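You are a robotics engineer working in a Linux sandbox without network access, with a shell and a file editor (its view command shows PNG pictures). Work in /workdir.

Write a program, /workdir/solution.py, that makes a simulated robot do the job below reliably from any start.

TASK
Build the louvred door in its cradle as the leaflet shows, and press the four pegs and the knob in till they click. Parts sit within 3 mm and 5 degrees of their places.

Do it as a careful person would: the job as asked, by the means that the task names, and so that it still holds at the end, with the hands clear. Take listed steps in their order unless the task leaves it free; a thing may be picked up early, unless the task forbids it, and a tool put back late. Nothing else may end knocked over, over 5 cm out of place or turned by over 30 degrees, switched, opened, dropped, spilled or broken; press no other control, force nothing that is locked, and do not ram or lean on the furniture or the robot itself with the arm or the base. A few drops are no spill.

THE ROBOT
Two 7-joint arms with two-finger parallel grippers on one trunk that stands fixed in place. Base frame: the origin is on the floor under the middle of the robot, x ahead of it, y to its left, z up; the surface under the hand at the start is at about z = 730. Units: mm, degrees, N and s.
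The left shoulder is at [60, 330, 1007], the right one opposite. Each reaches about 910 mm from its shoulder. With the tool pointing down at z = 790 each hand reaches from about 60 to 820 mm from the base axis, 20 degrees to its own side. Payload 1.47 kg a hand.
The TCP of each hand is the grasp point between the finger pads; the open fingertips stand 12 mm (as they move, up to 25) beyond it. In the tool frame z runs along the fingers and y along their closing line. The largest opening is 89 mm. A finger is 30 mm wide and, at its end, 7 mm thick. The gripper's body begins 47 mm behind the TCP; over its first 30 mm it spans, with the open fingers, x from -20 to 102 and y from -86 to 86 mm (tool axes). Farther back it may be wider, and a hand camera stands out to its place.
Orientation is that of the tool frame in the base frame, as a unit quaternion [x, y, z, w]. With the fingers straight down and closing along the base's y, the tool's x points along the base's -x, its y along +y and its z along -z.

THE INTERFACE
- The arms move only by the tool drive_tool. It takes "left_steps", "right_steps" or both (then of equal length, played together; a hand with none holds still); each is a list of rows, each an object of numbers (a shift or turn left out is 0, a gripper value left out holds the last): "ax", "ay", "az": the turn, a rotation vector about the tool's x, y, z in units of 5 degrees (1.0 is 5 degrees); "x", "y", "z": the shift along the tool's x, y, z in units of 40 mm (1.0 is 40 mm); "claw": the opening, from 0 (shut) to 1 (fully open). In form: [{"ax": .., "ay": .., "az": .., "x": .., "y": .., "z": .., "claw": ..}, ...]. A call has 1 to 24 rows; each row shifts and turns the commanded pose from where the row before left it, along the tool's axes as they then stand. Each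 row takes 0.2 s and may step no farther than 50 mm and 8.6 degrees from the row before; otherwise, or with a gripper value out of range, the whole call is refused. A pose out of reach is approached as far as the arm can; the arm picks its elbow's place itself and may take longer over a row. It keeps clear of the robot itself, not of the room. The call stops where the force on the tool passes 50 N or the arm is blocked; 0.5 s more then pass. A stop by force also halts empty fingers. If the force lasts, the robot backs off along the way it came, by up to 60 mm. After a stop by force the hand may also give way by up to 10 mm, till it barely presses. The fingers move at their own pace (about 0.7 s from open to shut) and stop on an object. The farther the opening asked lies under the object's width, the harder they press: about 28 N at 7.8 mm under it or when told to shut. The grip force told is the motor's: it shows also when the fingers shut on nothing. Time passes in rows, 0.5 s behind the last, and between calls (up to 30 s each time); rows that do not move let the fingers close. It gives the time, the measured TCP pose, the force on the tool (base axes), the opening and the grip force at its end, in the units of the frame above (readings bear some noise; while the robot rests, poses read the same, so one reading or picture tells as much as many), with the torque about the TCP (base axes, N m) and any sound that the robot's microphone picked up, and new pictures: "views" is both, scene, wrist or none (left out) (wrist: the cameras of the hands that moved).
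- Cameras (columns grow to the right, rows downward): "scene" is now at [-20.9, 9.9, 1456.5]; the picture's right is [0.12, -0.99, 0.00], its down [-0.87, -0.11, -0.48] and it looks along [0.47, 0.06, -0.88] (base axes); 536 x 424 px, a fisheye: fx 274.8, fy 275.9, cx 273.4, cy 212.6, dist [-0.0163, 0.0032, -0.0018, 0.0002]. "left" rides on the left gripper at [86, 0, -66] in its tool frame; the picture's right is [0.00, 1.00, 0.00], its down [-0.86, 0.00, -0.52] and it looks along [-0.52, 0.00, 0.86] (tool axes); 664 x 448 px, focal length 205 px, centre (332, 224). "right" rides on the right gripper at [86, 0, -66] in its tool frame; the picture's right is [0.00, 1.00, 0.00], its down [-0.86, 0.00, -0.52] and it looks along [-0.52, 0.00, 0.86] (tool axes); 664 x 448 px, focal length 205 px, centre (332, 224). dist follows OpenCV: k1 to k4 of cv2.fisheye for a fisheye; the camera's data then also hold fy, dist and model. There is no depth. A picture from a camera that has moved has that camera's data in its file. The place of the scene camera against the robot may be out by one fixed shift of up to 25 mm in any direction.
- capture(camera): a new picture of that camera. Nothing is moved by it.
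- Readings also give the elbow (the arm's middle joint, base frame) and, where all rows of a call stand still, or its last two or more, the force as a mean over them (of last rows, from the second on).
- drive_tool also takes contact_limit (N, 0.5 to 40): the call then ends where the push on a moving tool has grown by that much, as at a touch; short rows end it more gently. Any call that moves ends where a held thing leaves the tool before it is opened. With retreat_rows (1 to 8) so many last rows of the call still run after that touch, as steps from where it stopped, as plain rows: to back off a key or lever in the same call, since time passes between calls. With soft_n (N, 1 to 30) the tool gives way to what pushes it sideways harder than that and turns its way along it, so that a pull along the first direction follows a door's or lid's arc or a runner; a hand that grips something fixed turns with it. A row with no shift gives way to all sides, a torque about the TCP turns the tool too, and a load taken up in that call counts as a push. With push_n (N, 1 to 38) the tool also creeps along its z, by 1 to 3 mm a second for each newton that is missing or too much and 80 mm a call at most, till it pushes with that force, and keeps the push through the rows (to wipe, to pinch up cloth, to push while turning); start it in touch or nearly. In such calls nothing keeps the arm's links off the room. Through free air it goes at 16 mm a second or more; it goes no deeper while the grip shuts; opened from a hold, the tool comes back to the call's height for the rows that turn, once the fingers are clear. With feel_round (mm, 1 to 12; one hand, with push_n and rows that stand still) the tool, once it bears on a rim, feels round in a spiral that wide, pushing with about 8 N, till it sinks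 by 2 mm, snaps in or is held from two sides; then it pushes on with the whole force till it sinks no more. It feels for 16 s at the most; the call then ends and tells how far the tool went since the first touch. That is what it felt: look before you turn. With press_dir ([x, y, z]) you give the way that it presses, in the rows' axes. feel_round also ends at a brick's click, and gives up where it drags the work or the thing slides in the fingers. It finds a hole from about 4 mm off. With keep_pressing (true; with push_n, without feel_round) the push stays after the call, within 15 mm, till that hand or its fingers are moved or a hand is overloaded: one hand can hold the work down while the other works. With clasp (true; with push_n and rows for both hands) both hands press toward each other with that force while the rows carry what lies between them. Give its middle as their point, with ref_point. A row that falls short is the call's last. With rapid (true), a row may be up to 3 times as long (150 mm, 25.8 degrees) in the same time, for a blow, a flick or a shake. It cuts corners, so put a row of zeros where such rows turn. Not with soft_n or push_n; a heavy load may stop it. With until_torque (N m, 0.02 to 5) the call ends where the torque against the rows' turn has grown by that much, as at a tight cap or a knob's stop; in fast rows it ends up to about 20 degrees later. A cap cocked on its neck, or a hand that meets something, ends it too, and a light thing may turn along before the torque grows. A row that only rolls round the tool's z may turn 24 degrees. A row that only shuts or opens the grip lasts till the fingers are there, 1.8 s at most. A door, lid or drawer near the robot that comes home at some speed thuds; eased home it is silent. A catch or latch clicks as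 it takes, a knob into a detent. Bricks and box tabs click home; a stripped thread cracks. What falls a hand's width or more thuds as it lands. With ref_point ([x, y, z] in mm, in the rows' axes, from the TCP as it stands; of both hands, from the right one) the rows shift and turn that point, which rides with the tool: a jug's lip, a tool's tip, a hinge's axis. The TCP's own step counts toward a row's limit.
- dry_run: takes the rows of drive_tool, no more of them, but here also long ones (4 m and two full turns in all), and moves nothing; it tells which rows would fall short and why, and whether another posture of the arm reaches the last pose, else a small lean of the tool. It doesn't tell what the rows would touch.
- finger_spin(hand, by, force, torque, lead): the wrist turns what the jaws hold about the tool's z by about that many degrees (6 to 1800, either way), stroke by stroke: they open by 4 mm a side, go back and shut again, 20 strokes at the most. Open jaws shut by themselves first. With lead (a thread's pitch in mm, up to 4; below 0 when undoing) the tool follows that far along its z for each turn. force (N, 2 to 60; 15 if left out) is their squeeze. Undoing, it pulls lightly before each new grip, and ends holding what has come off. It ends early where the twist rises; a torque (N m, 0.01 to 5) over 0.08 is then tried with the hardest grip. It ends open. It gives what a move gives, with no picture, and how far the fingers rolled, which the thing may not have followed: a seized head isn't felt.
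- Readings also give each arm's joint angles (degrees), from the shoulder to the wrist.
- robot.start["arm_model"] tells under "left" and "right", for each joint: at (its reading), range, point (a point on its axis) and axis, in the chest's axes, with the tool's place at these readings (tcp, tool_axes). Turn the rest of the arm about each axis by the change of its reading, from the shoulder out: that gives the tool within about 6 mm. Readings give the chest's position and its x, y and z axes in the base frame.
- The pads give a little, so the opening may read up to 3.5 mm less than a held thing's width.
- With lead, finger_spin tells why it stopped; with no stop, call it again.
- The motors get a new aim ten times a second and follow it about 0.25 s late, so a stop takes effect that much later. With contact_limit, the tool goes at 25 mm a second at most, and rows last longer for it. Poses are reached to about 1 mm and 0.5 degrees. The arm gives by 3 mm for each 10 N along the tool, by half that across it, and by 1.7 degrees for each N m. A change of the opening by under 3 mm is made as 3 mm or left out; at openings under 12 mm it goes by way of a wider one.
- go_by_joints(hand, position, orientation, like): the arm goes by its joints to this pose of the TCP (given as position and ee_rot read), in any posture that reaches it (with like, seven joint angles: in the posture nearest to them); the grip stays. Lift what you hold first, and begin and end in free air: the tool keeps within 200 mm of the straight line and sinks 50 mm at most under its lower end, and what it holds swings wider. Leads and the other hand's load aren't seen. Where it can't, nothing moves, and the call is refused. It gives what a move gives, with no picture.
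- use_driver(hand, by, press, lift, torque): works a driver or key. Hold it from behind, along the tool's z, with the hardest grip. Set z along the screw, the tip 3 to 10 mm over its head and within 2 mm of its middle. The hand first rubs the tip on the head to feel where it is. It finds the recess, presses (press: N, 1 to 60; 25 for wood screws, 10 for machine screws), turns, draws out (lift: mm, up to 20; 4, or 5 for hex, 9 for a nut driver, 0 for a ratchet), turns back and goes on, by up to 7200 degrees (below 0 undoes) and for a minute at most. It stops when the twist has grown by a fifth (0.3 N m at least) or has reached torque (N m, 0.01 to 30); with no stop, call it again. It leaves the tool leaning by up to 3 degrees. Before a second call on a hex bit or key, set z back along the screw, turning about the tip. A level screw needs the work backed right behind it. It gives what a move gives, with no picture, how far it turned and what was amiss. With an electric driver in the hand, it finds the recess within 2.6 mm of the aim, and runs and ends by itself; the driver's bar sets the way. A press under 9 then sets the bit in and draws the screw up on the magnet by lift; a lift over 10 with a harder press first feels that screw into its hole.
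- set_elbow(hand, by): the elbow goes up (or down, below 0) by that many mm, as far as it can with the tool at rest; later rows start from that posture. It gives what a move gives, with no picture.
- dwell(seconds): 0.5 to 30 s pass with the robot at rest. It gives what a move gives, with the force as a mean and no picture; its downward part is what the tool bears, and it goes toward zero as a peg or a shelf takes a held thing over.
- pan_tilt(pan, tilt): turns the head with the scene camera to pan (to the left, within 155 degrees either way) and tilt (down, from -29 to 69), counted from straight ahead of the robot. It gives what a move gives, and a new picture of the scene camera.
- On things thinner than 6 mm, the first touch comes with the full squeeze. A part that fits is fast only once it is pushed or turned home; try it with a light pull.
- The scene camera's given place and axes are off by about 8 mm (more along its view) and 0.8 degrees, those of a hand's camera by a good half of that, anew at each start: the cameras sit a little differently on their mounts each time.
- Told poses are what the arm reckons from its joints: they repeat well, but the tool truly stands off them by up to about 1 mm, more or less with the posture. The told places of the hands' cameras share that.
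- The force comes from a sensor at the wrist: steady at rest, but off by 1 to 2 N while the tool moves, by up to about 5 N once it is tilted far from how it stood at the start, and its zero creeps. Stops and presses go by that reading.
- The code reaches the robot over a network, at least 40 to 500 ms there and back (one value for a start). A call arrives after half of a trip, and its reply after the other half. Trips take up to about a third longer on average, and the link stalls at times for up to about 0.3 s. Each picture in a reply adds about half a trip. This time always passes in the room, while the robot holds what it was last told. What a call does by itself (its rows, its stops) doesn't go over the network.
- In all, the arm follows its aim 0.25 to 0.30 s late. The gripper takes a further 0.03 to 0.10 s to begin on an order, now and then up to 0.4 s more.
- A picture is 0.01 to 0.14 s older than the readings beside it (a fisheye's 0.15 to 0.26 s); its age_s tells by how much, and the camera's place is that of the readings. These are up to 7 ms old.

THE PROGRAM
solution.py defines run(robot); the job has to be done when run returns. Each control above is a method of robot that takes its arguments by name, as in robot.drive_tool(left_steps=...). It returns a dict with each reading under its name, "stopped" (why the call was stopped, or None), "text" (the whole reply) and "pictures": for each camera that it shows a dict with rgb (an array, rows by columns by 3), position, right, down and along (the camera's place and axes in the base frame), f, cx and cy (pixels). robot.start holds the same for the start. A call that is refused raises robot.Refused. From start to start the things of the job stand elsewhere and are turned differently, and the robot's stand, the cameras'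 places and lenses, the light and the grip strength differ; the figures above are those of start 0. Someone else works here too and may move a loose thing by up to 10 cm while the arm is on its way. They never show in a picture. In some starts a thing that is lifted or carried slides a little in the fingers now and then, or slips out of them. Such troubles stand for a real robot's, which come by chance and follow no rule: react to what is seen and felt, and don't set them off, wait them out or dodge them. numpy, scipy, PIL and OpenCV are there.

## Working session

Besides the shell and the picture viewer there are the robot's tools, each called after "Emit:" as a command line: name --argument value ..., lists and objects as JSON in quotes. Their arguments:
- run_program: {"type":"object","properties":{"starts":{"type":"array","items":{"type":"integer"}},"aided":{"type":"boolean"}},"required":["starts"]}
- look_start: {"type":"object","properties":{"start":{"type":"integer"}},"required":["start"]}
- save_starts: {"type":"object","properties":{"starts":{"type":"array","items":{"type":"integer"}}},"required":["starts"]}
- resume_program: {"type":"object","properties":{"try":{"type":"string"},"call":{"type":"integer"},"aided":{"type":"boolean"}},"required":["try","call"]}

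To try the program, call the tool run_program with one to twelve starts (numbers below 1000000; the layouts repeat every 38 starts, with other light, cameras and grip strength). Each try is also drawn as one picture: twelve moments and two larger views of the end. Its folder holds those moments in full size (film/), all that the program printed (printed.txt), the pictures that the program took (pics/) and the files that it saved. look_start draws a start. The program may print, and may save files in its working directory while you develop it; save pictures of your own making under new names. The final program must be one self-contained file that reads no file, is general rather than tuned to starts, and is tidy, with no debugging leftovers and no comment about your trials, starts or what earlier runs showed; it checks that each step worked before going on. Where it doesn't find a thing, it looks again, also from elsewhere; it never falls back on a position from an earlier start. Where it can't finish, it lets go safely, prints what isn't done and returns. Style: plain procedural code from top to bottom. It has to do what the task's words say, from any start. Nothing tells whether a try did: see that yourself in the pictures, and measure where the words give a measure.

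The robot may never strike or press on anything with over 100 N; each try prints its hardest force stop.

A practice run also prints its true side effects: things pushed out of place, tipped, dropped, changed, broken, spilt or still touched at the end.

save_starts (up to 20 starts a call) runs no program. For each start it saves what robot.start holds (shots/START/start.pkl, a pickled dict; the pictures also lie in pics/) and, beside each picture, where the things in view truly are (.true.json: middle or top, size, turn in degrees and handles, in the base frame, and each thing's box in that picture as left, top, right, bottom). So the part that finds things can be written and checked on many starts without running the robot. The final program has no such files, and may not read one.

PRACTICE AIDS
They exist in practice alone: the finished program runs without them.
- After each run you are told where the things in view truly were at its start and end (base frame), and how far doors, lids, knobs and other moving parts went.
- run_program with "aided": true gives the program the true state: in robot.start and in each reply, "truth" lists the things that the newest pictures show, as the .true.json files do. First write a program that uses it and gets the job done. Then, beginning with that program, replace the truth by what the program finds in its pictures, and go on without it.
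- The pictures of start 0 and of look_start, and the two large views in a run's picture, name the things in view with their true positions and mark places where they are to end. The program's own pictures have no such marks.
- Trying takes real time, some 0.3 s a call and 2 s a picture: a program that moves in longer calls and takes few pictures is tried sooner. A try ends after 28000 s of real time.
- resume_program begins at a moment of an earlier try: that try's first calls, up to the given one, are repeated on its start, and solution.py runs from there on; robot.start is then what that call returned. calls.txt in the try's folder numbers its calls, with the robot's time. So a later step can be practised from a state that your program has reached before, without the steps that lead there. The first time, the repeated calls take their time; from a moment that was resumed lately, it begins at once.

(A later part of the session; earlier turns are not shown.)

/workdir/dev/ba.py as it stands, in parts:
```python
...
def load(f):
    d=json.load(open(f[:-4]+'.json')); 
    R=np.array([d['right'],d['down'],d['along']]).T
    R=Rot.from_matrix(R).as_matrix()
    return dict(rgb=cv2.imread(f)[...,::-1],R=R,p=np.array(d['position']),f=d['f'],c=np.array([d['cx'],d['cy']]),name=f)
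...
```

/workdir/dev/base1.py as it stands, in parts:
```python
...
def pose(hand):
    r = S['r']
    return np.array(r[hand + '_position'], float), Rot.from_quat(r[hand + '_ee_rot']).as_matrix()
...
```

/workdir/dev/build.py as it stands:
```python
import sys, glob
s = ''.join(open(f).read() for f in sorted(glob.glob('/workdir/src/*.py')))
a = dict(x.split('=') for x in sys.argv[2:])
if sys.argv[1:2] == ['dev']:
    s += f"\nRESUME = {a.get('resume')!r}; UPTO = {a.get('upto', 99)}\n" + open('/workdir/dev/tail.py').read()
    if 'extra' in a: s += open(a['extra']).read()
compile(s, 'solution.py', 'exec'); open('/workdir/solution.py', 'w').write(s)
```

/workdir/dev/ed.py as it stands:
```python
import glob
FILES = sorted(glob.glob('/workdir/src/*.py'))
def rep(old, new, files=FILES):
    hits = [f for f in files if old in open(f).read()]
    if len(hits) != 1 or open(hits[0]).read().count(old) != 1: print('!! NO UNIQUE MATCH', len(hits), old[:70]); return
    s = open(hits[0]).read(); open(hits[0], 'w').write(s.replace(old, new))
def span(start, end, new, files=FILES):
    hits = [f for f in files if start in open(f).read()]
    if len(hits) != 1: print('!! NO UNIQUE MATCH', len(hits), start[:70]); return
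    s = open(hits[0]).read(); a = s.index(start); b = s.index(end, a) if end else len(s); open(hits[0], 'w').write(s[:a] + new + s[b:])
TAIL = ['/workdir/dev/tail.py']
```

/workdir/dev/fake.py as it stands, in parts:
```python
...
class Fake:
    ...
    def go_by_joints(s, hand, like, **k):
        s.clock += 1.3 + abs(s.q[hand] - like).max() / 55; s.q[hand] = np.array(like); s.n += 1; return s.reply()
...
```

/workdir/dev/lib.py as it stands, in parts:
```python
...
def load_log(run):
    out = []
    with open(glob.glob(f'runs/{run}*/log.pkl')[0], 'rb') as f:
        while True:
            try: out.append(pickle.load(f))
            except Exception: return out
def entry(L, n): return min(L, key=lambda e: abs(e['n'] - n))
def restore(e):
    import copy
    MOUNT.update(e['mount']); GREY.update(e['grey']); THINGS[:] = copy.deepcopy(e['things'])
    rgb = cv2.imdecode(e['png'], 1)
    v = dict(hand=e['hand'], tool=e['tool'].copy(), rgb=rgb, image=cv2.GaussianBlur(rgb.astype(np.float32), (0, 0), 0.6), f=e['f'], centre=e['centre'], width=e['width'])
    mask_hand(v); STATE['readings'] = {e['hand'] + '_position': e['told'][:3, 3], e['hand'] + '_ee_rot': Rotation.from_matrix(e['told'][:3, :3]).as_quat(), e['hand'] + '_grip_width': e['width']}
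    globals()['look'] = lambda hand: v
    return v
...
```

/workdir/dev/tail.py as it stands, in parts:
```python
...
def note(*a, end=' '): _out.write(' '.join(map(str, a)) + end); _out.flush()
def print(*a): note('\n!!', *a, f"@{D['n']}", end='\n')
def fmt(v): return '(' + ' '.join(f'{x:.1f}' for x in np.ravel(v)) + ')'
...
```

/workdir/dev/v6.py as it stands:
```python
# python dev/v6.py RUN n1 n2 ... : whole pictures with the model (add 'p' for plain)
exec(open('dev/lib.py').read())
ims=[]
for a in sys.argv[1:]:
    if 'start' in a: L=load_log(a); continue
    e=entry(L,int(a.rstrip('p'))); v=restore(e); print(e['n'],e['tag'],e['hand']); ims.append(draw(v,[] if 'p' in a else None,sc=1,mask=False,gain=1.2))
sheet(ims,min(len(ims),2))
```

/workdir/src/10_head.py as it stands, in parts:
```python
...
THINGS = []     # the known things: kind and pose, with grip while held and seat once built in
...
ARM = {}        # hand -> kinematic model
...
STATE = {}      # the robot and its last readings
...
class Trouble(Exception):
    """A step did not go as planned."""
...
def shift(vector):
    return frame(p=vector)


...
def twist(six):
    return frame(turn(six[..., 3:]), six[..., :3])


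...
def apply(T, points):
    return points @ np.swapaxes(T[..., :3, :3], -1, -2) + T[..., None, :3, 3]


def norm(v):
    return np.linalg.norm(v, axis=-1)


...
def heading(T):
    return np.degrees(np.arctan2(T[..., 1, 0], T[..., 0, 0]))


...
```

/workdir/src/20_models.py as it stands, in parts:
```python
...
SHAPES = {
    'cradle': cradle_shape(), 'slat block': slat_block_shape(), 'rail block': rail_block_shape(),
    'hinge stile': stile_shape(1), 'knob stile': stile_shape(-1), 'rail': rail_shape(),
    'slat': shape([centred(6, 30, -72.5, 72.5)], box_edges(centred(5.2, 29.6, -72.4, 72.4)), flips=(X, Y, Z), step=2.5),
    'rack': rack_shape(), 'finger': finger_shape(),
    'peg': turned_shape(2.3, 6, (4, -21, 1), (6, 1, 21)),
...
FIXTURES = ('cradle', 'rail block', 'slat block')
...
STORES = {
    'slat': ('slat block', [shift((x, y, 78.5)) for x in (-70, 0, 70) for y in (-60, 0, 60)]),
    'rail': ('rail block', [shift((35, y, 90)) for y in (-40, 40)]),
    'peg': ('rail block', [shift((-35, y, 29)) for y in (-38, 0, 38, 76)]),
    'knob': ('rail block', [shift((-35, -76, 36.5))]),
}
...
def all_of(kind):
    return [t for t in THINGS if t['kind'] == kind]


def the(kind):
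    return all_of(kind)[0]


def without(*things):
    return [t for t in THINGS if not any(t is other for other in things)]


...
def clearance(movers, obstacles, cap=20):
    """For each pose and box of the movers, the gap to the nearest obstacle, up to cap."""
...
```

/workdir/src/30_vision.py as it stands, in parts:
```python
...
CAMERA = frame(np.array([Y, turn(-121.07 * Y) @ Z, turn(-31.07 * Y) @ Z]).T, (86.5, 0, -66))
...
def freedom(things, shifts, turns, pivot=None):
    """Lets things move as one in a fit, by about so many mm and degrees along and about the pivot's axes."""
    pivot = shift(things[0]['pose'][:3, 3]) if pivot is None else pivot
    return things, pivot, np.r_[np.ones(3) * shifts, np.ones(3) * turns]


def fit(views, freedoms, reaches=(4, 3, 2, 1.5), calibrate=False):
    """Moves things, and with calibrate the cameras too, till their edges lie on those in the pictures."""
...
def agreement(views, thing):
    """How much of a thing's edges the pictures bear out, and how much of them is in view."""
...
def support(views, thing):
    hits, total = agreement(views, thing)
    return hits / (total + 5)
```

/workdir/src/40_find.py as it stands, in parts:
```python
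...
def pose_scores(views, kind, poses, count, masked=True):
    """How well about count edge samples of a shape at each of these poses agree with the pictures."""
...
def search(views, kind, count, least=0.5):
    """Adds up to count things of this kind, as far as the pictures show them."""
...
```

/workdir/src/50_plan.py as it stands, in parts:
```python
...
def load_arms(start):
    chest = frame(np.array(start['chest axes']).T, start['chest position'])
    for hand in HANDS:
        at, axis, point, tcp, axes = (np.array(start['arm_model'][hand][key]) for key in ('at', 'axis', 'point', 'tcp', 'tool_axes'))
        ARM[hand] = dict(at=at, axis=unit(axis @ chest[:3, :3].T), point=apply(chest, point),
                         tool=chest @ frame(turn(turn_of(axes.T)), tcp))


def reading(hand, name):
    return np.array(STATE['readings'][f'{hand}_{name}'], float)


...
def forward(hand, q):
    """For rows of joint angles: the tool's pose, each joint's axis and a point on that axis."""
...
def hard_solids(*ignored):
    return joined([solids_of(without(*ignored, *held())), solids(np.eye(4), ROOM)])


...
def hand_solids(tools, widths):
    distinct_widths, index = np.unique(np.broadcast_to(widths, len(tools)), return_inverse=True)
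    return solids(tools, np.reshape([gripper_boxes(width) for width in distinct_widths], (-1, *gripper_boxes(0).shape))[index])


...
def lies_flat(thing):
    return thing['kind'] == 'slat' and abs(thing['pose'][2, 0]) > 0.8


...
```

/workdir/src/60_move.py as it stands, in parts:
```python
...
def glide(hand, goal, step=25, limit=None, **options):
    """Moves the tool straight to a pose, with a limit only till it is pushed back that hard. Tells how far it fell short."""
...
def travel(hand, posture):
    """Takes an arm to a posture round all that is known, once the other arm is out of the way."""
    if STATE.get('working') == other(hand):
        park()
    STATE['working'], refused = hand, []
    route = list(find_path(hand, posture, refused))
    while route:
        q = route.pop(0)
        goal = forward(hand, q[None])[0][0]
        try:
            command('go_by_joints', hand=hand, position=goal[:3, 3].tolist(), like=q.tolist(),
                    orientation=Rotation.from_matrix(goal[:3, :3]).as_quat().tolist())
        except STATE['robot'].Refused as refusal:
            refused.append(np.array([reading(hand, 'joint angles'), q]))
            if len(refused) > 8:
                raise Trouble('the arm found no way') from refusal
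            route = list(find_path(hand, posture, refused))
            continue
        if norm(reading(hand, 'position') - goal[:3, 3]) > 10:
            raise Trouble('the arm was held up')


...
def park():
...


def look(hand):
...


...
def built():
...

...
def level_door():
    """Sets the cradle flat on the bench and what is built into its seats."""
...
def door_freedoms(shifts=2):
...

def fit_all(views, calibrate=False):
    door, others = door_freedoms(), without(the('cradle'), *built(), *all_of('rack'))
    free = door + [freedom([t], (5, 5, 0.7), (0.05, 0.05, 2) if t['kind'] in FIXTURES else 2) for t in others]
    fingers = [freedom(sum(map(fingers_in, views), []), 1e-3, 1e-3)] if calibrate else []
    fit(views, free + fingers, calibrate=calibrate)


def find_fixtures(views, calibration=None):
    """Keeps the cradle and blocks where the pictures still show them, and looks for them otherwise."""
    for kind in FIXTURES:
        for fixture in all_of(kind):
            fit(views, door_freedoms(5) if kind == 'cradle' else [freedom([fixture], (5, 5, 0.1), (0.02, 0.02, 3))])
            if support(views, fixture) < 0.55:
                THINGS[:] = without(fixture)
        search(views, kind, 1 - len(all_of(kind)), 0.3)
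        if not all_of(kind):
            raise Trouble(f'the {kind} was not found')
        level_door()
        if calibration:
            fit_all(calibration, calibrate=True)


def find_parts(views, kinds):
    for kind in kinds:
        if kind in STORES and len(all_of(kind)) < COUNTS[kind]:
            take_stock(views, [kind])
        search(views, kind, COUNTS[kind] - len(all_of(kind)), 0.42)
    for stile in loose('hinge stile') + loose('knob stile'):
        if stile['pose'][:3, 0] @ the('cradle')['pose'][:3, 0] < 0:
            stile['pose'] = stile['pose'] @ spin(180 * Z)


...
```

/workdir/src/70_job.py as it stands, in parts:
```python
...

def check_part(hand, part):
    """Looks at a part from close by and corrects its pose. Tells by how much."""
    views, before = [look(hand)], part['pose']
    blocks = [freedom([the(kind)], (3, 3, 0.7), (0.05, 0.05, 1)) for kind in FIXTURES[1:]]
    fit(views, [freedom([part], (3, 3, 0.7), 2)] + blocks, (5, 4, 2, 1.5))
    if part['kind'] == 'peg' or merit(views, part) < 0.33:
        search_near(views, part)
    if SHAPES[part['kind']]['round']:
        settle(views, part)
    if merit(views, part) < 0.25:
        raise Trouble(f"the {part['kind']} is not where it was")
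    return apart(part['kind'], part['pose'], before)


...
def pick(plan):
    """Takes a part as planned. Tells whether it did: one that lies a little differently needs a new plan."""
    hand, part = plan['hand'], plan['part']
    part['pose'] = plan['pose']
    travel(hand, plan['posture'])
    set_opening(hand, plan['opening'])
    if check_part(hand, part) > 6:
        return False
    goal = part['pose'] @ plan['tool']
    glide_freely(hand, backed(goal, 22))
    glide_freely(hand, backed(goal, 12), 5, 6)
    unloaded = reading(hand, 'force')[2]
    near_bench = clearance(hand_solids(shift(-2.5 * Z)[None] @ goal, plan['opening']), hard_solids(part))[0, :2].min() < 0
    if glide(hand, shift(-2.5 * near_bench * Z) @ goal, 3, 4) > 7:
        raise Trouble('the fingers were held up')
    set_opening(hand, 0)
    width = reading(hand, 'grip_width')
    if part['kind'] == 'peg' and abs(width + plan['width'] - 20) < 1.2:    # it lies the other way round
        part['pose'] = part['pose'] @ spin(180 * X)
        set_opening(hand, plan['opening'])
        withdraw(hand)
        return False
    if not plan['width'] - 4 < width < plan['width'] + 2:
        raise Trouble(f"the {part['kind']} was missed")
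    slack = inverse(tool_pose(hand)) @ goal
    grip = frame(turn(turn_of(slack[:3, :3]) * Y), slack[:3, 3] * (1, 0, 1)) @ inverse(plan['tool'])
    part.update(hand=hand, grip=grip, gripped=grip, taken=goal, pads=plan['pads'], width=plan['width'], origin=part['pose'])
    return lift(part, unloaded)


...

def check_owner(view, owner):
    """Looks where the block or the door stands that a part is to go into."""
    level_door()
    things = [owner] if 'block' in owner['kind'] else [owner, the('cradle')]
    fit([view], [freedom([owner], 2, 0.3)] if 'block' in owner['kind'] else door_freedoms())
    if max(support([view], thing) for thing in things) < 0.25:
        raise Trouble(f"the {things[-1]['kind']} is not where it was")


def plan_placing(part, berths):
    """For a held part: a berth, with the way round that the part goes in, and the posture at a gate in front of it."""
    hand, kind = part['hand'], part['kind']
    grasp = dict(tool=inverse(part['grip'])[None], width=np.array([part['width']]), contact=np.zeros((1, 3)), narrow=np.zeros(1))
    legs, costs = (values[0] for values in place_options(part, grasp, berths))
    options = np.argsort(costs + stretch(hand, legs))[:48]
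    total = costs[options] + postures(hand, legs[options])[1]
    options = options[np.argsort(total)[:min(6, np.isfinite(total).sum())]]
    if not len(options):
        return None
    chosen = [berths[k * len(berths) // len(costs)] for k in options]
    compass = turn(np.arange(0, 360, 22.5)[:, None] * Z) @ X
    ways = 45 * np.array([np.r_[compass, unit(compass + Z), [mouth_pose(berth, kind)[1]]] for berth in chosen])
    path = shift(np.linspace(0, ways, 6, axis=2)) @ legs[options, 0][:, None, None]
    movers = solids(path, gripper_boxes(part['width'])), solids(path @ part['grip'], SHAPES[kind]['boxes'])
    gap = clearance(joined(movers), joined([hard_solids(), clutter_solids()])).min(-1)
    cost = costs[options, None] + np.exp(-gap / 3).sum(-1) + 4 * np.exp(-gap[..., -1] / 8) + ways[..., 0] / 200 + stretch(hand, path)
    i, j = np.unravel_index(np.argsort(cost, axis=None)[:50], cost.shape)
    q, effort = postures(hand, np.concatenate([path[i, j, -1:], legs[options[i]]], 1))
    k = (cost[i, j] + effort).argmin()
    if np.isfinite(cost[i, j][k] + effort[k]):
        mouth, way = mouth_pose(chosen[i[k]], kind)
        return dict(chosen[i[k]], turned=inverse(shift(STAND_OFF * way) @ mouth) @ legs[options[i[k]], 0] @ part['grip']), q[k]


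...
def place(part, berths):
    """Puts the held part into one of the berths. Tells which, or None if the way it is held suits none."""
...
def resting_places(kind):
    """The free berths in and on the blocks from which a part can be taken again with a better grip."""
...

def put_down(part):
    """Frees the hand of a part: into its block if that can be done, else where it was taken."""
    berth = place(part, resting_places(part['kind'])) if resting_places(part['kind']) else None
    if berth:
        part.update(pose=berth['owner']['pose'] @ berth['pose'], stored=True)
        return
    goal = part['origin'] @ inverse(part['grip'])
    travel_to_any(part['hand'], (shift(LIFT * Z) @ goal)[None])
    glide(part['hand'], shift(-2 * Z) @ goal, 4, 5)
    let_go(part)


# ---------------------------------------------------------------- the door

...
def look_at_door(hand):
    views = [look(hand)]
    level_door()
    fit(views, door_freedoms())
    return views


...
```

```bash
cd /workdir && python - <<'E'
exec(open('dev/ed.py').read())
rep('''def check_part(hand, part):''','''def slot_of(part):
    """The pose of a slat in the slot that it stands in, or None."""
    slots = (the('slat block')['pose'] @ np.array(STORES['slat'][1])[:, None] @ SHAPES['slat']['flips']).reshape(-1, 4, 4)
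    errors = norm(apply(slots - part['pose'], SHAPES['slat']['boxes'][0])).max(1)
    return slots[errors.argmin()] if part['kind'] == 'slat' and errors.min() < 12 else None


def check_part(hand, part):''')
rep('''    blocks = [freedom([the(kind)], (3, 3, 0.7), (0.05, 0.05, 1)) for kind in FIXTURES[1:]]
    fit(views, [freedom([part], (3, 3, 0.7), 2)] + blocks, (5, 4, 2, 1.5))
''','''    fit(views, [freedom([the(kind)], (3, 3, 0.7), (0.05, 0.05, 1)) for kind in FIXTURES[1:]], (5, 4, 2, 1.5))
    slot = slot_of(part)
    if slot is None:
        fit(views, [freedom([part], (3, 3, 0.7), 2)], (5, 4, 2, 1.5))
    else:
        part['pose'] = slot
        fit(views, [freedom([part], (0.7, 0.3, 0.3), (0.3, 1, 0.5), slot @ shift(-55 * Z))], (3, 2, 1.5))
''')
E
python dev/g10.py slat; python dev/g10.py rail | tail -20
```

```text
039 12 9 before [2.1 1.1 0.2 0.4] after [1.  1.2 1.  0.5] moved 3.4 1.4 tilt 0.0 merit 0.65
039 15 9 before [0.5 1.  1.3 0.2] after [0.4 0.7 1.6 0.1] moved 1.5 0.6 tilt 0.0 merit 0.7
039 17 10 before [1.2 0.9 1.5 0.4] after [1.  0.7 1.7 0.2] moved 1.5 0.6 tilt 0.0 merit 0.65
039 22 9 before [0.6 0.7 0.8 0.6] after [0.8 1.2 1.5 0.4] moved 1.6 0.9 tilt 0.0 merit 0.75
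039 23 9 before [0.1 0.9 1.7 0.2] after [0.9 0.7 2.  0.2] moved 1.7 0.7 tilt 0.0 merit 0.59
039 26 9 before [0.5 0.4 0.6 0.2] after [0.6 0.5 1.3 0.3] moved 1.2 0.5 tilt 0.0 merit 0.66
039 27 13 before [1.8 2.1 0.5 2.4] after [1.8 1.7 1.6 0.2] moved 7.1 0.7 tilt 0.0 merit 0.6
039 31 11 before [0.4 1.3 1.3 0.4] after [0.7 1.  1.3 0.2] moved 1.7 0.4 tilt 0.0 merit 0.46
039 35 9 before [1.6 1.1 1.1 0.4] after [1.2 1.3 1.5 0.2] moved 2.5 0.8 tilt 0.0 merit 0.57
039 7 13 before [2.7 1.  2.  0.3] after [1.7 1.9 1.7 0.4] moved 4.5 0.8 tilt 3.0 merit 0.38
043 11 9 before [1.1 0.8 1.6 0.3] after [0.7 0.7 1.3 0.2] moved 1.7 0.7 tilt 0.0 merit 0.79
043 13 9 before [1.8 1.6 1.8 0.4] after [1.4 0.9 2.3 0.1] moved 2.1 0.6 tilt 0.0 merit 0.61
043 14 9 before [0.6 0.6 0.8 0.3] after [1.  1.  1.1 0.2] moved 1.3 0.6 tilt 0.0 merit 0.64
043 16 16 before [2.8 5.5 0.8 3.5] after [0.7 5.7 1.3 3. ] moved 7.1 1.0 tilt 0.0 merit 0.55
043 20 10 before [0.7 0.8 1.  0.4] after [0.7 1.2 1.3 0.2] moved 1.2 0.4 tilt 0.0 merit 0.72
043 21 13 before [2.4 4.8 1.5 1.1] after [0.9 7.4 1.7 1.4] moved 10.1 0.8 tilt 1.0 merit 0.55
[0.83 0.98 0.95 0.47 0.59 0.97 1.21 0.3 ]
039 12 2 before [0.1 0.3 0.3 0.1] after [1.1 0.4 2.1 0.6] moved 4.9 1.8 tilt 0.0 merit 0.59
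039 15 2 before [0.4 0.7 0.6 0. ] after [1.  0.5 0.8 0.1] moved 1.8 1.2 tilt 0.0 merit 0.66
039 17 1 before [0.2 0.1 0.4 0. ] after [0.6 0.2 0.3 0.1] moved 2.2 2.2 tilt 0.0 merit 0.65
039 22 1 before [0.2 0.3 0.4 0.2] after [1.1 1.2 0.5 0. ] moved 2.4 2.4 tilt 0.0 merit 0.66
039 23 1 before [0.1 0.3 0.6 0.1] after [0.3 0.1 0.3 0.4] moved 1.3 1.3 tilt 0.0 merit 0.58
039 26 2 before [0.4 0.3 0.1 0.1] after [1.1 0.5 0.6 0.1] moved 1.3 1.0 tilt 0.0 merit 0.73
039 27 2 before [0.5 0.3 0.1 0.2] after [1.  0.3 0.5 0.1] moved 3.9 1.8 tilt 0.0 merit 0.58
039 31 1 before [0.2 0.4 0.1 0.1] after [1.1 0.1 1.1 0.1] moved 2.4 2.4 tilt 0.0 merit 0.54
039 35 2 before [0.4 0.  0.6 0.1] after [0.4 0.3 0.4 0.1] moved 1.6 1.5 tilt 0.0 merit 0.65
039 7 1 before [0.4 0.2 0.3 0.1] after [0.8 0.7 0.3 0.1] moved 1.5 1.5 tilt 0.0 merit 0.54
043 11 2 before [0.2 0.2 0.4 0.2] after [0.6 0.1 0.9 0.1] moved 1.7 1.3 tilt 0.0 merit 0.74
043 13 4 before [0.9 0.7 1.2 0.1] after [1.4 0.5 0.3 0.3] moved 2.0 1.1 tilt 0.0 merit 0.67
043 14 2 before [0.  0.2 0.4 0.1] after [0.9 0.7 0.8 0.1] moved 2.4 1.5 tilt 0.0 merit 0.66
043 16 3 before [0.3 0.3 0.5 0.2] after [0.7 0.6 1.1 0.3] moved 2.4 1.0 tilt 0.0 merit 0.68
043 20 2 before [0.1 0.2 0.2 0.1] after [0.5 0.4 0.6 0.3] moved 1.9 1.3 tilt 0.0 merit 0.62
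043 21 2 before [0.2 0.1 0.1 0.1] after [0.9 0.1 0.6 0. ] moved 1.9 1.3 tilt 0.0 merit 0.72
[0.31 0.3  0.43 0.11 0.79 0.41 0.72 0.2 ]
```

```bash
cd /workdir && grep -h REF runs/043_start16/cmd.txt | cut -c1-260 | sed -n '1,14p'; grep -h REF runs/043_start21/cmd.txt | cut -c1-200 | sed -n '1,12p'; grep -h REF runs/039*/cmd.txt runs/043*/cmd.txt | sed 's/.*\] //' | sed 's/[0-9]\+/N/g' | cut -c1-200 | sort | uniq -c; grep -c REF runs/039*/cmd.txt | tr '\n' ' '
```

```text
REF right [71.0, 38.0, -35.0, 137.0, -58.0, -63.0, 27.0] [63.0, 2.0, -7.0, 132.0, -40.0, 9.0, -81.0] it found no way there; nothing moved
REF right [71.0, 38.0, -35.0, 137.0, -58.0, -63.0, 27.0] [54.0, -8.0, 8.0, 126.0, -21.0, 36.0, -138.0] it found no way there; nothing moved
REF right [71.0, 38.0, -35.0, 137.0, -58.0, -63.0, 27.0] [77.0, -2.0, -10.0, 127.0, -37.0, 27.0, -6.0] it found no way there; nothing moved
REF right [71.0, 38.0, -35.0, 137.0, -58.0, -63.0, 27.0] [102.0, -10.0, -44.0, 137.0, -34.0, -0.0, -35.0] it found no way there; nothing moved
REF right [71.0, 38.0, -35.0, 137.0, -58.0, -63.0, 27.0] [62.0, -22.0, -10.0, 151.0, -31.0, 13.0, -95.0] it found no way there; nothing moved
REF right [73.0, 8.0, -21.0, 139.0, -47.0, -21.0, -21.0] [51.0, -1.0, 5.0, 124.0, -21.0, 30.0, -144.0] it found no way there; nothing moved
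REF right [73.0, 8.0, -21.0, 139.0, -47.0, -21.0, -21.0] [66.0, 4.0, -7.0, 129.0, -26.0, 4.0, -68.0] it found no way there; nothing moved
REF right [73.0, 8.0, -21.0, 139.0, -47.0, -21.0, -21.0] [64.0, -3.0, 3.0, 126.0, -34.0, 27.0, -93.0] it found no way there; nothing moved
REF right [73.0, 8.0, -21.0, 139.0, -47.0, -21.0, -21.0] [58.0, -4.0, -3.0, 133.0, -26.0, 17.0, -110.0] it found no way there; nothing moved
REF right [73.0, 8.0, -21.0, 139.0, -47.0, -21.0, -21.0] [108.0, -18.0, -45.0, 132.0, -22.0, 14.0, -48.0] it found no way there; nothing moved
REF right [73.0, 8.0, -21.0, 139.0, -47.0, -21.0, -21.0] [96.0, -17.0, -30.0, 140.0, -33.0, 8.0, -32.0] it found no way there; nothing moved
REF left [46.0, 16.0, 17.0, 151.0, -8.0, -31.0, -4.0] [62.0, -17.0, 7.0, 145.0, -32.0, 43.0, -70.0] it found no way there; nothing moved
REF left [46.0, 16.0, 17.0, 151.0, -8.0, -31.0, -4.0] [59.0, -4.0, 10.0, 149.0, -0.0, 6.0, -46.0] it found no way there; nothing moved
REF left [33.0, 10.0, 24.0, 145.0, -25.0, -20.0, 9.0] [66.0, -24.0, 4.0, 147.0, -51.0, 64.0, -89.0] it found no way there; nothing moved
REF left [58.0, 12.0, 5.0, 125.0, -18.0, 43.0, -89.0] [72.0, 37.0, -4.0, 82.0, 82.0, -26.0, -87.0] it found no way there; nothing moved
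REF left [32.0, 22.0, 22.0, 142.0, -38.0, -26.0, 6.0] [59.0, -25.0, 7.0, 147.0, -25.0, 43.0, -72.0] it found no way there; nothing moved
REF left [32.0, 22.0, 22.0, 142.0, -38.0, -26.0, 6.0] [59.0, -32.0, 7.0, 150.0, -49.0, 52.0, -86.0] it found no way there; nothing moved
REF left [32.0, 22.0, 22.0, 142.0, -38.0, -26.0, 6.0] [100.0, -8.0, -28.0, 128.0, -4.0, 11.0, -7.0] it found no way there; nothing moved
REF left [22.0, 5.0, 32.0, 142.0, -69.0, -21.0, 44.0] [54.0, -7.0, 8.0, 155.0, -81.0, 39.0, -47.0] it found no way there; nothing moved
REF left [22.0, 5.0, 32.0, 142.0, -69.0, -21.0, 44.0] [43.0, -11.0, 10.0, 157.0, -69.0, -7.0, 12.0] it found no way there; nothing moved
REF left [22.0, 5.0, 32.0, 142.0, -69.0, -21.0, 44.0] [42.0, -12.0, 9.0, 154.0, -64.0, 17.0, -41.0] it found no way there; nothing moved
REF left [22.0, 5.0, 32.0, 142.0, -69.0, -21.0, 44.0] [62.0, -14.0, -8.0, 156.0, -59.0, -2.0, 0.0] it found no way there; nothing moved
REF left [22.0, 5.0, 32.0, 142.0, -69.0, -21.0, 44.0] [42.0, -32.0, 18.0, 150.0, -25.0, 43.0, 13.0] it found no way there; nothing moved
REF left [22.0, 5.0, 32.0, 142.0, -69.0, -21.0, 44.0] [88.0, -31.0, -25.0, 162.0, -47.0, 18.0, -10.0] it found no way there; nothing moved
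REF left [32.0, 21.0, 22.0, 142.0, -39.0, -25.0, 8.0] [66.0, -13.0, 1.0, 141.0, 3.0, 28.0, -54.0] it found no way there; nothing moved
REF left [16.0, 16.0, 37.0, 139.0, -56.0, -18.0, 24.0] [57.0, -13.0, 11.0, 148.0, -36.0, 40.0, -65.0] it found no way there; nothing moved
     61 it found no way there; nothing moved
runs/039_start12/cmd.txt:0 runs/039_start15/cmd.txt:2 runs/039_start17/cmd.txt:0 runs/039_start22/cmd.txt:11 runs/039_start23/cmd.txt:0 runs/039_start26/cmd.txt:0 runs/039_start27/cmd.txt:2 runs/039_start30/cmd.txt:0 runs/039_start31/cmd.txt:1 runs/039_start33/cmd.txt:0 runs/039_start35/cmd.txt:0 runs/039_start7/cmd.txt:1 
```

```bash
cd /workdir && grep go_by runs/043_start16/calls.txt | sed -n 100,101p | cut -c1-400; ls runs/043_start16 | head -20 | tr '\n' ' '; grep -n -B3 -A12 REF runs/043_start21/cmd.txt | sed -n '/154[0-9] /,/155[5-9] /p' | cut -c1-120 | grep -v REF | head -20
```

```text
341 611.9 s go_by_joints
360 640.4 s go_by_joints
calls.txt cmd.txt ctl.txt film film.png log.pkl out.txt pics printed.txt solution.py state1012.pkl state1041t.pkl state1080.pkl state113.pkl state1131.pkl state1187.pkl state140.pkl state165.pkl state192.pkl state249.pkl 1543-1542 3187 dr l (270.0 -164.4 818.0) w12.4 f(-2.2 -1.1 -0.7)  
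1544-1543 3188 dr l (269.6 -164.4 839.6) w12.4 f(-2.2 -1.2 -0.6)  
1545-1544 3190 dr l (269.5 -164.6 839.6) w12.4 f(-2.2 -1.1 -0.7)  
1547-1545 3190 go l (269.5 -164.6 839.6) w12.4 f(-2.2 -1.1 -0.7)  
1549-1546 3190 go l (269.5 -164.6 839.6) w12.4 f(-2.2 -1.1 -0.7)  
1551-1547 3190 go l (269.5 -164.6 839.6) w12.4 f(-2.2 -1.1 -0.7)  
1552-1548 3193 go l (226.5 -151.4 919.5) w12.4 f(-2.6 -1.4 -0.8)  
1554-1549 3193 go l (226.5 -151.4 919.5) w12.4 f(-2.6 -1.4 -0.8)  
1556-1550 3193 go l (226.5 -151.4 919.5) w12.4 f(-2.6 -1.4 -0.8)  
1558-1551 3193 go l (226.5 -151.4 919.5) w12.4 f(-2.6 -1.4 -0.8)  
1560-1552 3193 go l (226.5 -151.4 919.5) w12.4 f(-2.6 -1.4 -0.8)  
1562-1553 3193 go l (226.5 -151.4 919.5) w12.4 f(-2.6 -1.4 -0.8)  
1564-1554 3193 go l (226.5 -151.4 919.5) w12.4 f(-2.6 -1.4 -0.8)  
1565-1555 3197 go l (270.0 -165.0 839.2) w12.4 f(-2.1 -1.1 -0.5)  
```

```bash
cd /workdir && cat > dev/x_ref.py <<'E'
def go(hand, q):
    goal = forward(hand, q[None])[0][0]
    try:
        STATE['readings'] = STATE['robot'].go_by_joints(hand=hand, position=goal[:3, 3].tolist(), like=q.tolist(), orientation=Rotation.from_matrix(goal[:3, :3]).as_quat().tolist())
        return f"ok{abs(reading(hand, 'joint angles') - q).max():.0f}"
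    except STATE['robot'].Refused as e: return 'REF'
def run(robot):
    STATE.update(robot=robot, readings=robot.start, working='right'); load_arms(robot.start); park()
    for hand, a, b in [('left', [46, 16, 17, 151, -8, -31, -4], [59, -4, 10, 149, 0, 6, -46]), ('left', [22, 5, 32, 142, -69, -21, 44], [42, -12, 9, 154, -64, 17, -41]),
                       ('left', [32, 22, 22, 142, -38, -26, 6], [59, -25, 7, 147, -25, 43, -72]), ('right', [73, 8, -21, 139, -47, -21, -21], [66, 4, -7, 129, -26, 4, -68])]:
        a, b = np.array(a, float), np.array(b, float)
        try: travel(hand, a)
        except Trouble as t: note('cannot', t); continue
        note('\n', hand, reading(hand, 'joint angles'), 'direct', go(hand, b), end='\n')
        for s in np.linspace(0.125, 1, 8):
            q = a + s * (b - a); T, _, P = forward(hand, q[None]); note(f"{s:.2f} {go(hand, q)} tcp{fmt(T[0,:3,3])} wrist{fmt(P[0,5])} elbow{fmt(P[0,3])} cam{fmt((T[0]@CAMERA)[:3,3])}", end='\n')
        note('back', go(hand, a), end='\n')
E
python dev/build.py dev extra=dev/x_ref.py
```

```text
(no output)
```

Emit:
run_program --starts '[21]' --aided true

```text
start 21: the program ran to its end; ended at 86 s after 48 calls; force stops 0; side effects: none; picture: runs/044_start21/film.png
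truly, at the start (base frame, mm): hinge stile middle [325.0, 230.0, 763.0], turned -91.0 degrees; knob stile middle [257.0, 231.0, 763.0], turned -91.0 degrees; tenoned rail middle [340.0, -70.0, 820.0], turned -90.0 degrees; tenoned rail middle [340.0, -150.0, 820.0], turned -90.0 degrees; louvre slat middle [414.0, -62.0, 808.0], turned -89.0 degrees; louvre slat middle [415.0, -122.0, 808.0], turned -89.0 degrees; louvre slat middle [416.0, -182.0, 808.0], turned -89.0 degrees; louvre slat middle [484.0, -61.0, 808.0], turned -89.0 degrees; louvre slat middle [485.0, -121.0, 808.0], turned -89.0 degrees; louvre slat middle [486.0, -181.0, 808.0], turned -89.0 degrees; louvre slat middle [554.0, -60.0, 808.0], turned -89.0 degrees; louvre slat middle [555.0, -120.0, 808.0], turned -89.0 degrees; louvre slat middle [556.0, -180.0, 808.0], turned -89.0 degrees; walnut peg middle [270.0, -34.0, 759.0], turned 90.0 degrees; walnut peg middle [270.0, -72.0, 759.0], turned 90.0 degrees; walnut peg middle [270.0, -110.0, 759.0], turned 90.0 degrees
truly, at the end (base frame, mm): hinge stile middle [325.0, 230.0, 763.0], turned -91.0 degrees; knob stile middle [257.0, 231.0, 763.0], turned -91.0 degrees; tenoned rail middle [337.0, -165.0, 820.0], turned -116.0 degrees; tenoned rail middle [301.0, -236.0, 820.0], turned -117.0 degrees; louvre slat middle [468.0, -31.0, 808.0], turned -99.0 degrees; louvre slat middle [458.0, -91.0, 809.0], turned -100.0 degrees; louvre slat middle [448.0, -150.0, 808.0], turned -99.0 degrees; louvre slat middle [537.0, -43.0, 808.0], turned -99.0 degrees; louvre slat middle [530.0, -102.0, 808.0], turned -99.0 degrees; louvre slat middle [520.0, -162.0, 808.0], turned -99.0 degrees; louvre slat middle [609.0, -54.0, 808.0], turned -99.0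 degrees; louvre slat middle [597.0, -113.0, 809.0], turned -99.0 degrees; louvre slat middle [586.0, -172.0, 808.0], turned -99.0 degrees; walnut peg middle [291.0, -100.0, 759.0], turned 59.0 degrees; walnut peg middle [274.0, -134.0, 759.0], turned 52.0 degrees; walnut peg middle [257.0, -169.0, 759.0], turned 29.0 degrees
```

```bash
cd /workdir && cat runs/044*/out.txt | sed 's/\.[0-9]\([ )]\)/\1/g'
```

```text
 left [ 45  15  17 151  -9.  -31  -3.2] direct ok2
0.12 ok5 tcp(259 -139 845) wrist(187 72 973) elbow(128 233 1280) cam(255 -159 951)
0.25 ok4 tcp(258 -137 849) wrist(185 68 986) elbow(118 240 1285) cam(246 -163 954)
0.38 ok3 tcp(256 -135 854) wrist(182 65 999) elbow(108 249 1289) cam(236 -166 956)
0.50 ok4 tcp(253 -132 860) wrist(179 62 1012) elbow(99 257 1293) cam(226 -167 959)
0.62 ok1 tcp(249 -129 866) wrist(176 60 1025) elbow(91 267 1296) cam(216 -167 962)
0.75 ok3 tcp(244 -125 872) wrist(172 58 1039) elbow(82 277 1299) cam(204 -165 965)
0.88 ok4 tcp(239 -120 880) wrist(168 57 1052) elbow(75 287 1301) cam(193 -162 969)
1.00 ok5 tcp(232 -115 887) wrist(164 57 1066) elbow(68 298 1302) cam(181 -157 973)
back ok2

 left [ 20   5.   33 142 -68 -21.   43.3] direct ok1
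0.12 ok11 tcp(239 -140 910) wrist(251 72 1056) elbow(104 281 1297) cam(221 -160 1015)
0.25 ok9 tcp(254 -123 900) wrist(247 79 1060) elbow(94 286 1299) cam(217 -151 998)
0.38 ok6 tcp(269 -104 892) wrist(243 86 1063) elbow(85 291 1301) cam(215 -139 980)
0.50 ok4 tcp(284 -84 886) wrist(239 93 1067) elbow(76 297 1302) cam(215 -123 961)
0.62 ok3 tcp(297 -63 882) wrist(235 101 1071) elbow(68 304 1303) cam(217 -104 943)
0.75 ok1 tcp(309 -41 880) wrist(231 109 1075) elbow(60 312 1304) cam(220 -81 927)
0.88 ok1 tcp(320 -18 878) wrist(227 117 1078) elbow(53 321 1304) cam(223 -55 912)
1.00 ok3 tcp(329 5 878) wrist(224 124 1081) elbow(46 330 1304) cam(227 -26 900)
back ok1

 left [ 31  22  22 142.  -38.  -26   5.7] direct ok2
0.12 ok1 tcp(275 -152 844) wrist(248 60 988) elbow(154 240 1274) cam(254 -179 948)
0.25 ok4 tcp(281 -139 855) wrist(239 57 1016) elbow(128 253 1286) cam(241 -175 950)
0.38 ok8 tcp(286 -124 871) wrist(228 57 1045) elbow(103 270 1295) cam(229 -165 954)
0.50 ok12 tcp(289 -106 889) wrist(216 58 1074) elbow(80 289 1301) cam(219 -150 959)
0.62 ok0 tcp(290 -86 910) wrist(202 63 1101) elbow(59 312 1304) cam(208 -130 967)
0.75 ok2 tcp(287 -63 931) wrist(187 70 1128) elbow(41 337 1304) cam(198 -105 977)
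0.88 ok2 tcp(280 -38 952) wrist(173 80 1154) elbow(26 364 1300) cam(185 -76 989)
1.00 ok1 tcp(271 -11 970) wrist(158 93 1178) elbow(14 392 1294) cam(171 -42 1001)
back ok2

 right [ 70   7 -17 139 -45 -20 -22.9] direct ok10
0.12 ok3 tcp(314 175 939) wrist(268 -50 1055) elbow(103 -252 1291) cam(235 183 1013)
0.25 ok1 tcp(322 179 946) wrist(266 -43 1064) elbow(102 -254 1291) cam(238 188 1014)
0.38 ok3 tcp(328 183 953) wrist(265 -36 1072) elbow(101 -256 1292) cam(240 192 1016)
0.50 ok7 tcp(334 185 959) wrist(263 -30 1081) elbow(100 -258 1293) cam(243 195 1017)
0.62 ok7 tcp(339 188 966) wrist(261 -24 1090) elbow(99 -260 1293) cam(244 197 1019)
0.75 ok8 tcp(342 190 973) wrist(258 -18 1099) elbow(98 -262 1294) cam(245 198 1021)
0.88 ok10 tcp(344 192 979) wrist(255 -12 1109) elbow(96 -264 1295) cam(245 198 1024)
1.00 ok10 tcp(344 194 985) wrist(252 -7 1118) elbow(95 -266 1295) cam(244 198 1026)
back ok1
```

```bash
cd /workdir && grep -v REF runs/043_start16/cmd.txt | sed -n '559,576p' | cut -c1-90; cat > dev/x_ref.py <<'E'
def go(hand, q):
    goal = forward(hand, q[None])[0][0]
    try:
        STATE['readings'] = STATE['robot'].go_by_joints(hand=hand, position=goal[:3, 3].tolist(), like=q.tolist(), orientation=Rotation.from_matrix(goal[:3, :3]).as_quat().tolist())
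        return f"ok{abs(reading(hand, 'joint angles') - q).max():.0f}"
    except STATE['robot'].Refused as e: return 'REF'
def run(robot):
    T, C, M, G, S, A, k = pickle.load(open('/workdir/runs/043_start16/state550.pkl', 'rb')); ARM.update(A)
    STATE.update(robot=robot, readings=robot.start, working='right'); hand = 'right'
    a = reading(hand, 'joint angles'); note(a, end='\n')
    for b in ([66, 4, -7, 129, -26, 4, -68], [58, -4, -3, 133, -26, 17, -110], [108, -18, -45, 132, -22, 14, -48]):
        b = np.array(b, float); r = go(hand, b); note('direct', r, end='\n')
        if r != 'REF': go(hand, a); continue
        for s in np.linspace(0.125, 1, 8):
            q = a + s * (b - a); T, _, P = forward(hand, q[None]); note(f"{s:.2f} {go(hand, q)} tcp{fmt(T[0,:3,3])} wrist{fmt(P[0,5])} z{fmt(T[0,:3,2])} x{fmt(T[0,:3,0])}", reading(hand, 'joint angles').round(), end='\n')
        note('back', go(hand, a), end='\n')
E
python dev/build.py dev extra=dev/x_ref.py
```

```text
559 979 dr r (307.4 114.0 768.7) w30.0 f(0.3 -0.4 0.3)  
560 980 dr r (308.1 113.9 779.9) w30.0 f(0.1 -0.5 -0.3)  
561 982 dr r (306.6 114.9 795.3) w30.0 f(0.0 -0.5 -0.3)  
562 983 dr r (307.3 113.3 816.4) w30.0 f(0.2 -0.5 -0.3)  
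563 983 go r (307.3 113.3 816.4) w30.0 f(0.2 -0.5 -0.3)  
564 983 go r (307.3 113.3 816.4) w30.0 f(0.2 -0.5 -0.3)  
565 983 go r (307.3 113.3 816.4) w30.0 f(0.2 -0.5 -0.3)  
566 983 go r (307.3 113.3 816.4) w30.0 f(0.2 -0.5 -0.3)  
567 983 go r (307.3 113.3 816.4) w30.0 f(0.2 -0.5 -0.3)  
568 987 go r (311.0 164.9 926.1) w30.0 f(0.2 -0.4 -0.5)  
569 987 go r (311.0 164.9 926.1) w30.0 f(0.2 -0.4 -0.5)  
570 987 go r (311.0 164.9 926.1) w30.0 f(0.2 -0.4 -0.5)  
571 987 go r (311.0 164.9 926.1) w30.0 f(0.2 -0.4 -0.5)  
572 987 go r (311.0 164.9 926.1) w30.0 f(0.2 -0.4 -0.5)  
573 987 go r (311.0 164.9 926.1) w30.0 f(0.2 -0.4 -0.5)  
574 987 go r (311.0 164.9 926.1) w30.0 f(0.2 -0.4 -0.5)  
575 991 go r (237.8 23.7 1029.2) w30.0 f(0.1 0.0 -0.4)  
576 993 go r (401.8 -182.5 934.0) w30.0 f(0.0 0.0 -0.2)  
```

Emit:
resume_program --try "043_start16" --call 568 --aided true

```text
start 16: the program ran to its end; ended at 1010 s after 6 calls; force stops 1, the hardest at 50 N; side effects: door slat6 is still touched; picture: runs/045_start16/film.png
truly, at the start (base frame, mm): hinge stile middle [336.0, 271.0, 763.0], turned -96.0 degrees; knob stile middle [269.0, 279.0, 763.0], turned -96.0 degrees; tenoned rail middle [340.0, -70.0, 820.0], turned -90.0 degrees; tenoned rail middle [340.0, -150.0, 820.0], turned -90.0 degrees; louvre slat middle [437.0, -62.0, 808.0], turned -91.0 degrees; louvre slat middle [436.0, -122.0, 808.0], turned -91.0 degrees; louvre slat middle [435.0, -182.0, 808.0], turned -91.0 degrees; louvre slat middle [507.0, -63.0, 808.0], turned -91.0 degrees; louvre slat middle [506.0, -123.0, 808.0], turned -91.0 degrees; louvre slat middle [505.0, -183.0, 808.0], turned -91.0 degrees; louvre slat middle [577.0, -64.0, 808.0], turned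 -91.0 degrees; louvre slat middle [576.0, -124.0, 808.0], turned -91.0 degrees; louvre slat middle [575.0, -184.0, 808.0], turned -91.0 degrees; walnut peg middle [229.0, -81.0, 736.0], turned 67.0 degrees; walnut peg middle [225.0, -164.0, 736.0], turned 99.0 degrees; walnut peg middle [330.0, -247.0, 736.0], turned -138.0 degrees
truly, at the end (base frame, mm): hinge stile middle [406.0, 244.0, 797.0], turned -100.0 degrees; knob stile middle [266.0, 281.0, 763.0], turned -98.0 degrees; tenoned rail middle [431.0, 392.0, 874.0], turned 80.0 degrees; tenoned rail middle [381.0, 96.0, 874.0], turned -100.0 degrees; louvre slat middle [425.0, 354.0, 868.0], turned -64.0 degrees; louvre slat middle [415.0, 299.0, 868.0], turned -65.0 degrees; louvre slat middle [402.0, 217.0, 868.0], turned -65.0 degrees; louvre slat middle [420.0, 327.0, 868.0], turned -64.0 degrees; louvre slat middle [411.0, 272.0, 868.0], turned -65.0 degrees; louvre slat middle [414.0, -182.0, 848.0], turned 91.0 degrees; louvre slat middle [487.0, 316.0, 751.0], turned 154.0 degrees; louvre slat middle [407.0, 244.0, 868.0], turned -65.0 degrees; louvre slat middle [398.0, 189.0, 869.0], turned -65.0 degrees; walnut peg middle [229.0, -81.0, 736.0], turned 67.0 degrees; walnut peg middle [225.0, -164.0, 736.0], turned 99.0 degrees; walnut peg middle [330.0, -247.0, 736.0], turned -138.0 degrees
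```

```bash
cd /workdir && cat runs/045*/out.txt
```

```text
[ 17.9  10.6  -1.1 108.8   8.1  89.3  13.3]
direct ok60
direct ok8
direct ok4
```

```bash
cd /workdir && python - <<'E'
exec(open('dev/ed.py').read())
rep('''def fit_all(views, calibrate=False):''','''def fit_door_from(views, pose):
    """Fits the cradle and what is in it, beginning at this pose. Tells how well the pictures bear that out."""
    the('cradle')['pose'] = pose
    level_door()
    fit(views, door_freedoms())
    hits, total = np.sum([agreement(views, t) for t in [the('cradle')] + [t for t in built() if 'home' in t]], axis=0)
    return hits / (total + 5)


def fit_door(views):
    """Fits the cradle where it was, or where the pictures show it much better after a nudge."""
    before = the('cradle')['pose']
    value = fit_door_from(views, before)
    if value < 0.65:
        poses = before @ twist(np.array(list(itertools.product(range(-8, 9, 2), range(-12, 13, 2), [0], [0], [0], range(-2, 3)))))
        if fit_door_from(views, poses[pose_scores(views, 'cradle', poses, 300, False).argmax()]) < value + 0.08:
            fit_door_from(views, before)


def fit_all(views, calibrate=False):''')
rep('''    views = [look(hand)]
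    level_door()
    fit(views, door_freedoms())
    return views''','''    views = [look(hand)]
    fit_door(views)
    return views''')
span('''def check_owner(view, owner):''','''def plan_placing''','''def check_owner(view, owner):
    """Looks where the block or the door stands that a part is to go into, as far as it is in view."""
    if 'block' in owner['kind']:
        things = [owner]
        fit([view], [freedom(things, 2, 0.3)])
    else:
        things = [owner, the('cradle')]
        fit_door([view])
    hits, total = np.array([agreement([view], thing) for thing in things]).T
    if total.sum() > 15 and all(hits < 0.25 * (total + 5)):
        raise Trouble(f"the {things[-1]['kind']} is not where it was")


''')
span('''def find_fixtures(views''','''def find_parts''','''def find_fixtures(views, calibration=None):
    """Keeps the cradle and blocks where the pictures still show them, and looks for them otherwise."""
    for kind in FIXTURES:
        door = built() * (kind == 'cradle')
        for fixture in all_of(kind):
            if kind == 'cradle':
                fit_door(views)
            else:
                fit(views, [freedom([fixture], (5, 5, 0.1), (0.02, 0.02, 3))])
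            if support(views, fixture) < 0.55:
                THINGS[:] = without(fixture)
        THINGS[:] = without(*door)
        search(views, kind, 1 - len(all_of(kind)), 0.3)
        THINGS.extend(door)
        if not all_of(kind):
            raise Trouble(f'the {kind} was not found')
        level_door()
        if calibration:
            fit_all(calibration, calibrate=True)


''')
rep("if len(refused) > 8:","if len(refused) > 14:")
rep('''    near_bench = clearance(hand_solids(shift(-2.5 * Z)[None] @ goal, plan['opening']), hard_solids(part))[0, :2].min() < 0
    if glide(hand, shift(-2.5 * near_bench * Z) @ goal, 3, 4) > 7:''','''    near_bench = clearance(hand_solids(shift(-2.5 * Z)[None] @ goal, plan['opening']), hard_solids(part))[0, :2].min() < 0
    deeper = 3.8 if lies_flat(part) else 2.5 * near_bench
    if glide(hand, shift(-deeper * Z) @ goal, 3, 4) > 7:''')
span('''def put_down(part):''','''    goal = part['origin']''','''def put_down(part):
    """Frees the hand of a part: into its block if that can be done, else where it was taken."""
    berths = resting_places(part['kind'])
    try:
        berth = berths and place(part, berths)
    except Trouble:
        berth = None
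        if 'grip' not in part:
            raise
    if berth:
        part.update(pose=berth['owner']['pose'] @ berth['pose'], stored=True)
        return
''')
E
cat > dev/g11.py <<'E'
# replays fit_door on the looks at the door
exec(open('dev/lib.py').read())
calls=[]; inner=fit_door_from
def fit_door_from(v,p): r=inner(v,p); calls.append((r,the('cradle')['pose'])); return r
for run in sys.argv[1:]:
    L=load_log(run); out=[]; n=0; tot=[]
    for e in L:
        if not e['tag'].startswith(('seat','grip')): continue
        v=restore(e)
        if norm((v['tool'][:3,3]-the('cradle')['pose'][:3,3])[:2])>260: continue
        calls.clear(); fit_door([v]); n+=len(calls)>1; tot.append((calls[0][0],agreement([v],the('cradle'))[1]))
        if len(calls)==2: out.append(f"{e['n']}:{calls[0][0]:.2f}>{calls[1][0]:.2f}{(calls[1][1]-calls[0][1])[:2,3].round(1)}")
    print(run,len(tot),n,np.percentile(tot,[0,10,50],axis=0).T.round(2).tolist(),*out,flush=True)
E
time python dev/g11.py 043_start13 043_start21 043_start11 039_start35 039_start7
```

```text
043_start13 91 17 [[0.15, 0.39, 0.77], [76.99, 174.93, 350.31]] 79:0.42>0.93[-0.  -8.9] 81:0.39>0.89[  0. -10.] 83:0.41>0.91[ -0.1 -10.6] 112:0.42>0.94[-0.  -9.7] 114:0.39>0.88[ -0.  -10.1] 116:0.39>0.90[  0.1 -10. ] 148:0.43>0.93[-0.1 -9.3] 150:0.37>0.89[ 0.1 -9.6] 152:0.42>0.93[ -0.  -10.8] 182:0.41>0.93[ -0.1 -10.5] 184:0.34>0.88[  0.1 -10.7] 186:0.41>0.91[ -0.1 -10.7]
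043_start21 86 0 [[0.66, 0.72, 0.78], [87.5, 179.99, 372.0]]
043_start11 45 0 [[0.71, 0.76, 0.86], [117.37, 184.72, 352.8]]
039_start35 75 6 [[0.61, 0.67, 0.83], [83.51, 165.9, 338.82]]
039_start7 80 1 [[0.6, 0.76, 0.83], [53.51, 165.9, 326.45]]
real	0m31.949s
user	0m59.646s
sys	0m0.670s
```

```bash
cd /workdir && sed -n '52,64p' runs/043_start13/cmd.txt | cut -c1-170; python dev/v6.py 043_start13 63 79 | tail -1; python - <<'E'
exec(open('dev/lib.py').read())
L=load_log('043_start13'); inner=fit_door_from
def fit_door_from(v,p): r=inner(v,p); print(round(r,2),p[:2,3].round(1),the('cradle')['pose'][:2,3].round(1),heading(the('cradle')['pose']).round(1)); return r
for n in (63,79):
    v=restore(entry(L,n)); fit_door([v])
E
```

```text
52 98 dr r (423.4 204.0 864.5) w28.1 f(0.6 0.2 -2.0)  
53 100 dr r (446.3 204.3 864.3) w28.1 f(0.7 0.4 -1.9) 6 
54 101 dr r (446.2 204.3 864.4) w28.1 f(0.7 0.3 -1.9)  
55 104 dr r (445.3 204.3 844.7) w28.1 f(0.5 0.2 -2.0) 5 
56 104 dr r (445.7 203.3 841.5) w28.1 f(0.4 0.3 -1.8) 5 
57 105 dr r (446.7 204.6 844.2) w28.1 f(0.6 0.3 -1.7) 5 
58 106 dr r (445.6 204.0 841.6) w28.1 f(0.7 0.5 -1.8) 5 
59 108 dr r (446.4 203.1 830.2) w28.1 f(0.7 -0.1 -0.8) 7 stopped in row 9 (right hand): the force on the to
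60 122 dr r (443.8 196.6 823.6) w28.1 f(-1.7 -1.8 5.9)  
61 124 dr r (443.6 196.6 823.5) w33.5 f(0.6 0.4 -0.4)  
62 125 dr r (444.0 179.9 877.1) w33.5 f(0.9 0.5 0.0)  
63 126 dr r (444.1 180.0 877.3) w33.5 f(0.9 0.3 -0.2)  
64 134 go r (537.6 -46.2 1163.0) w33.5 f(0.3 0.6 0.1)  
79 grip rail left
0.76 [446.  210.5] [443.8 209.5] -0.1
0.42 [443.8 209.5] [442.9 212.3] -0.2
0.93 [443.8 203.5] [442.9 203.4] -0.1
```

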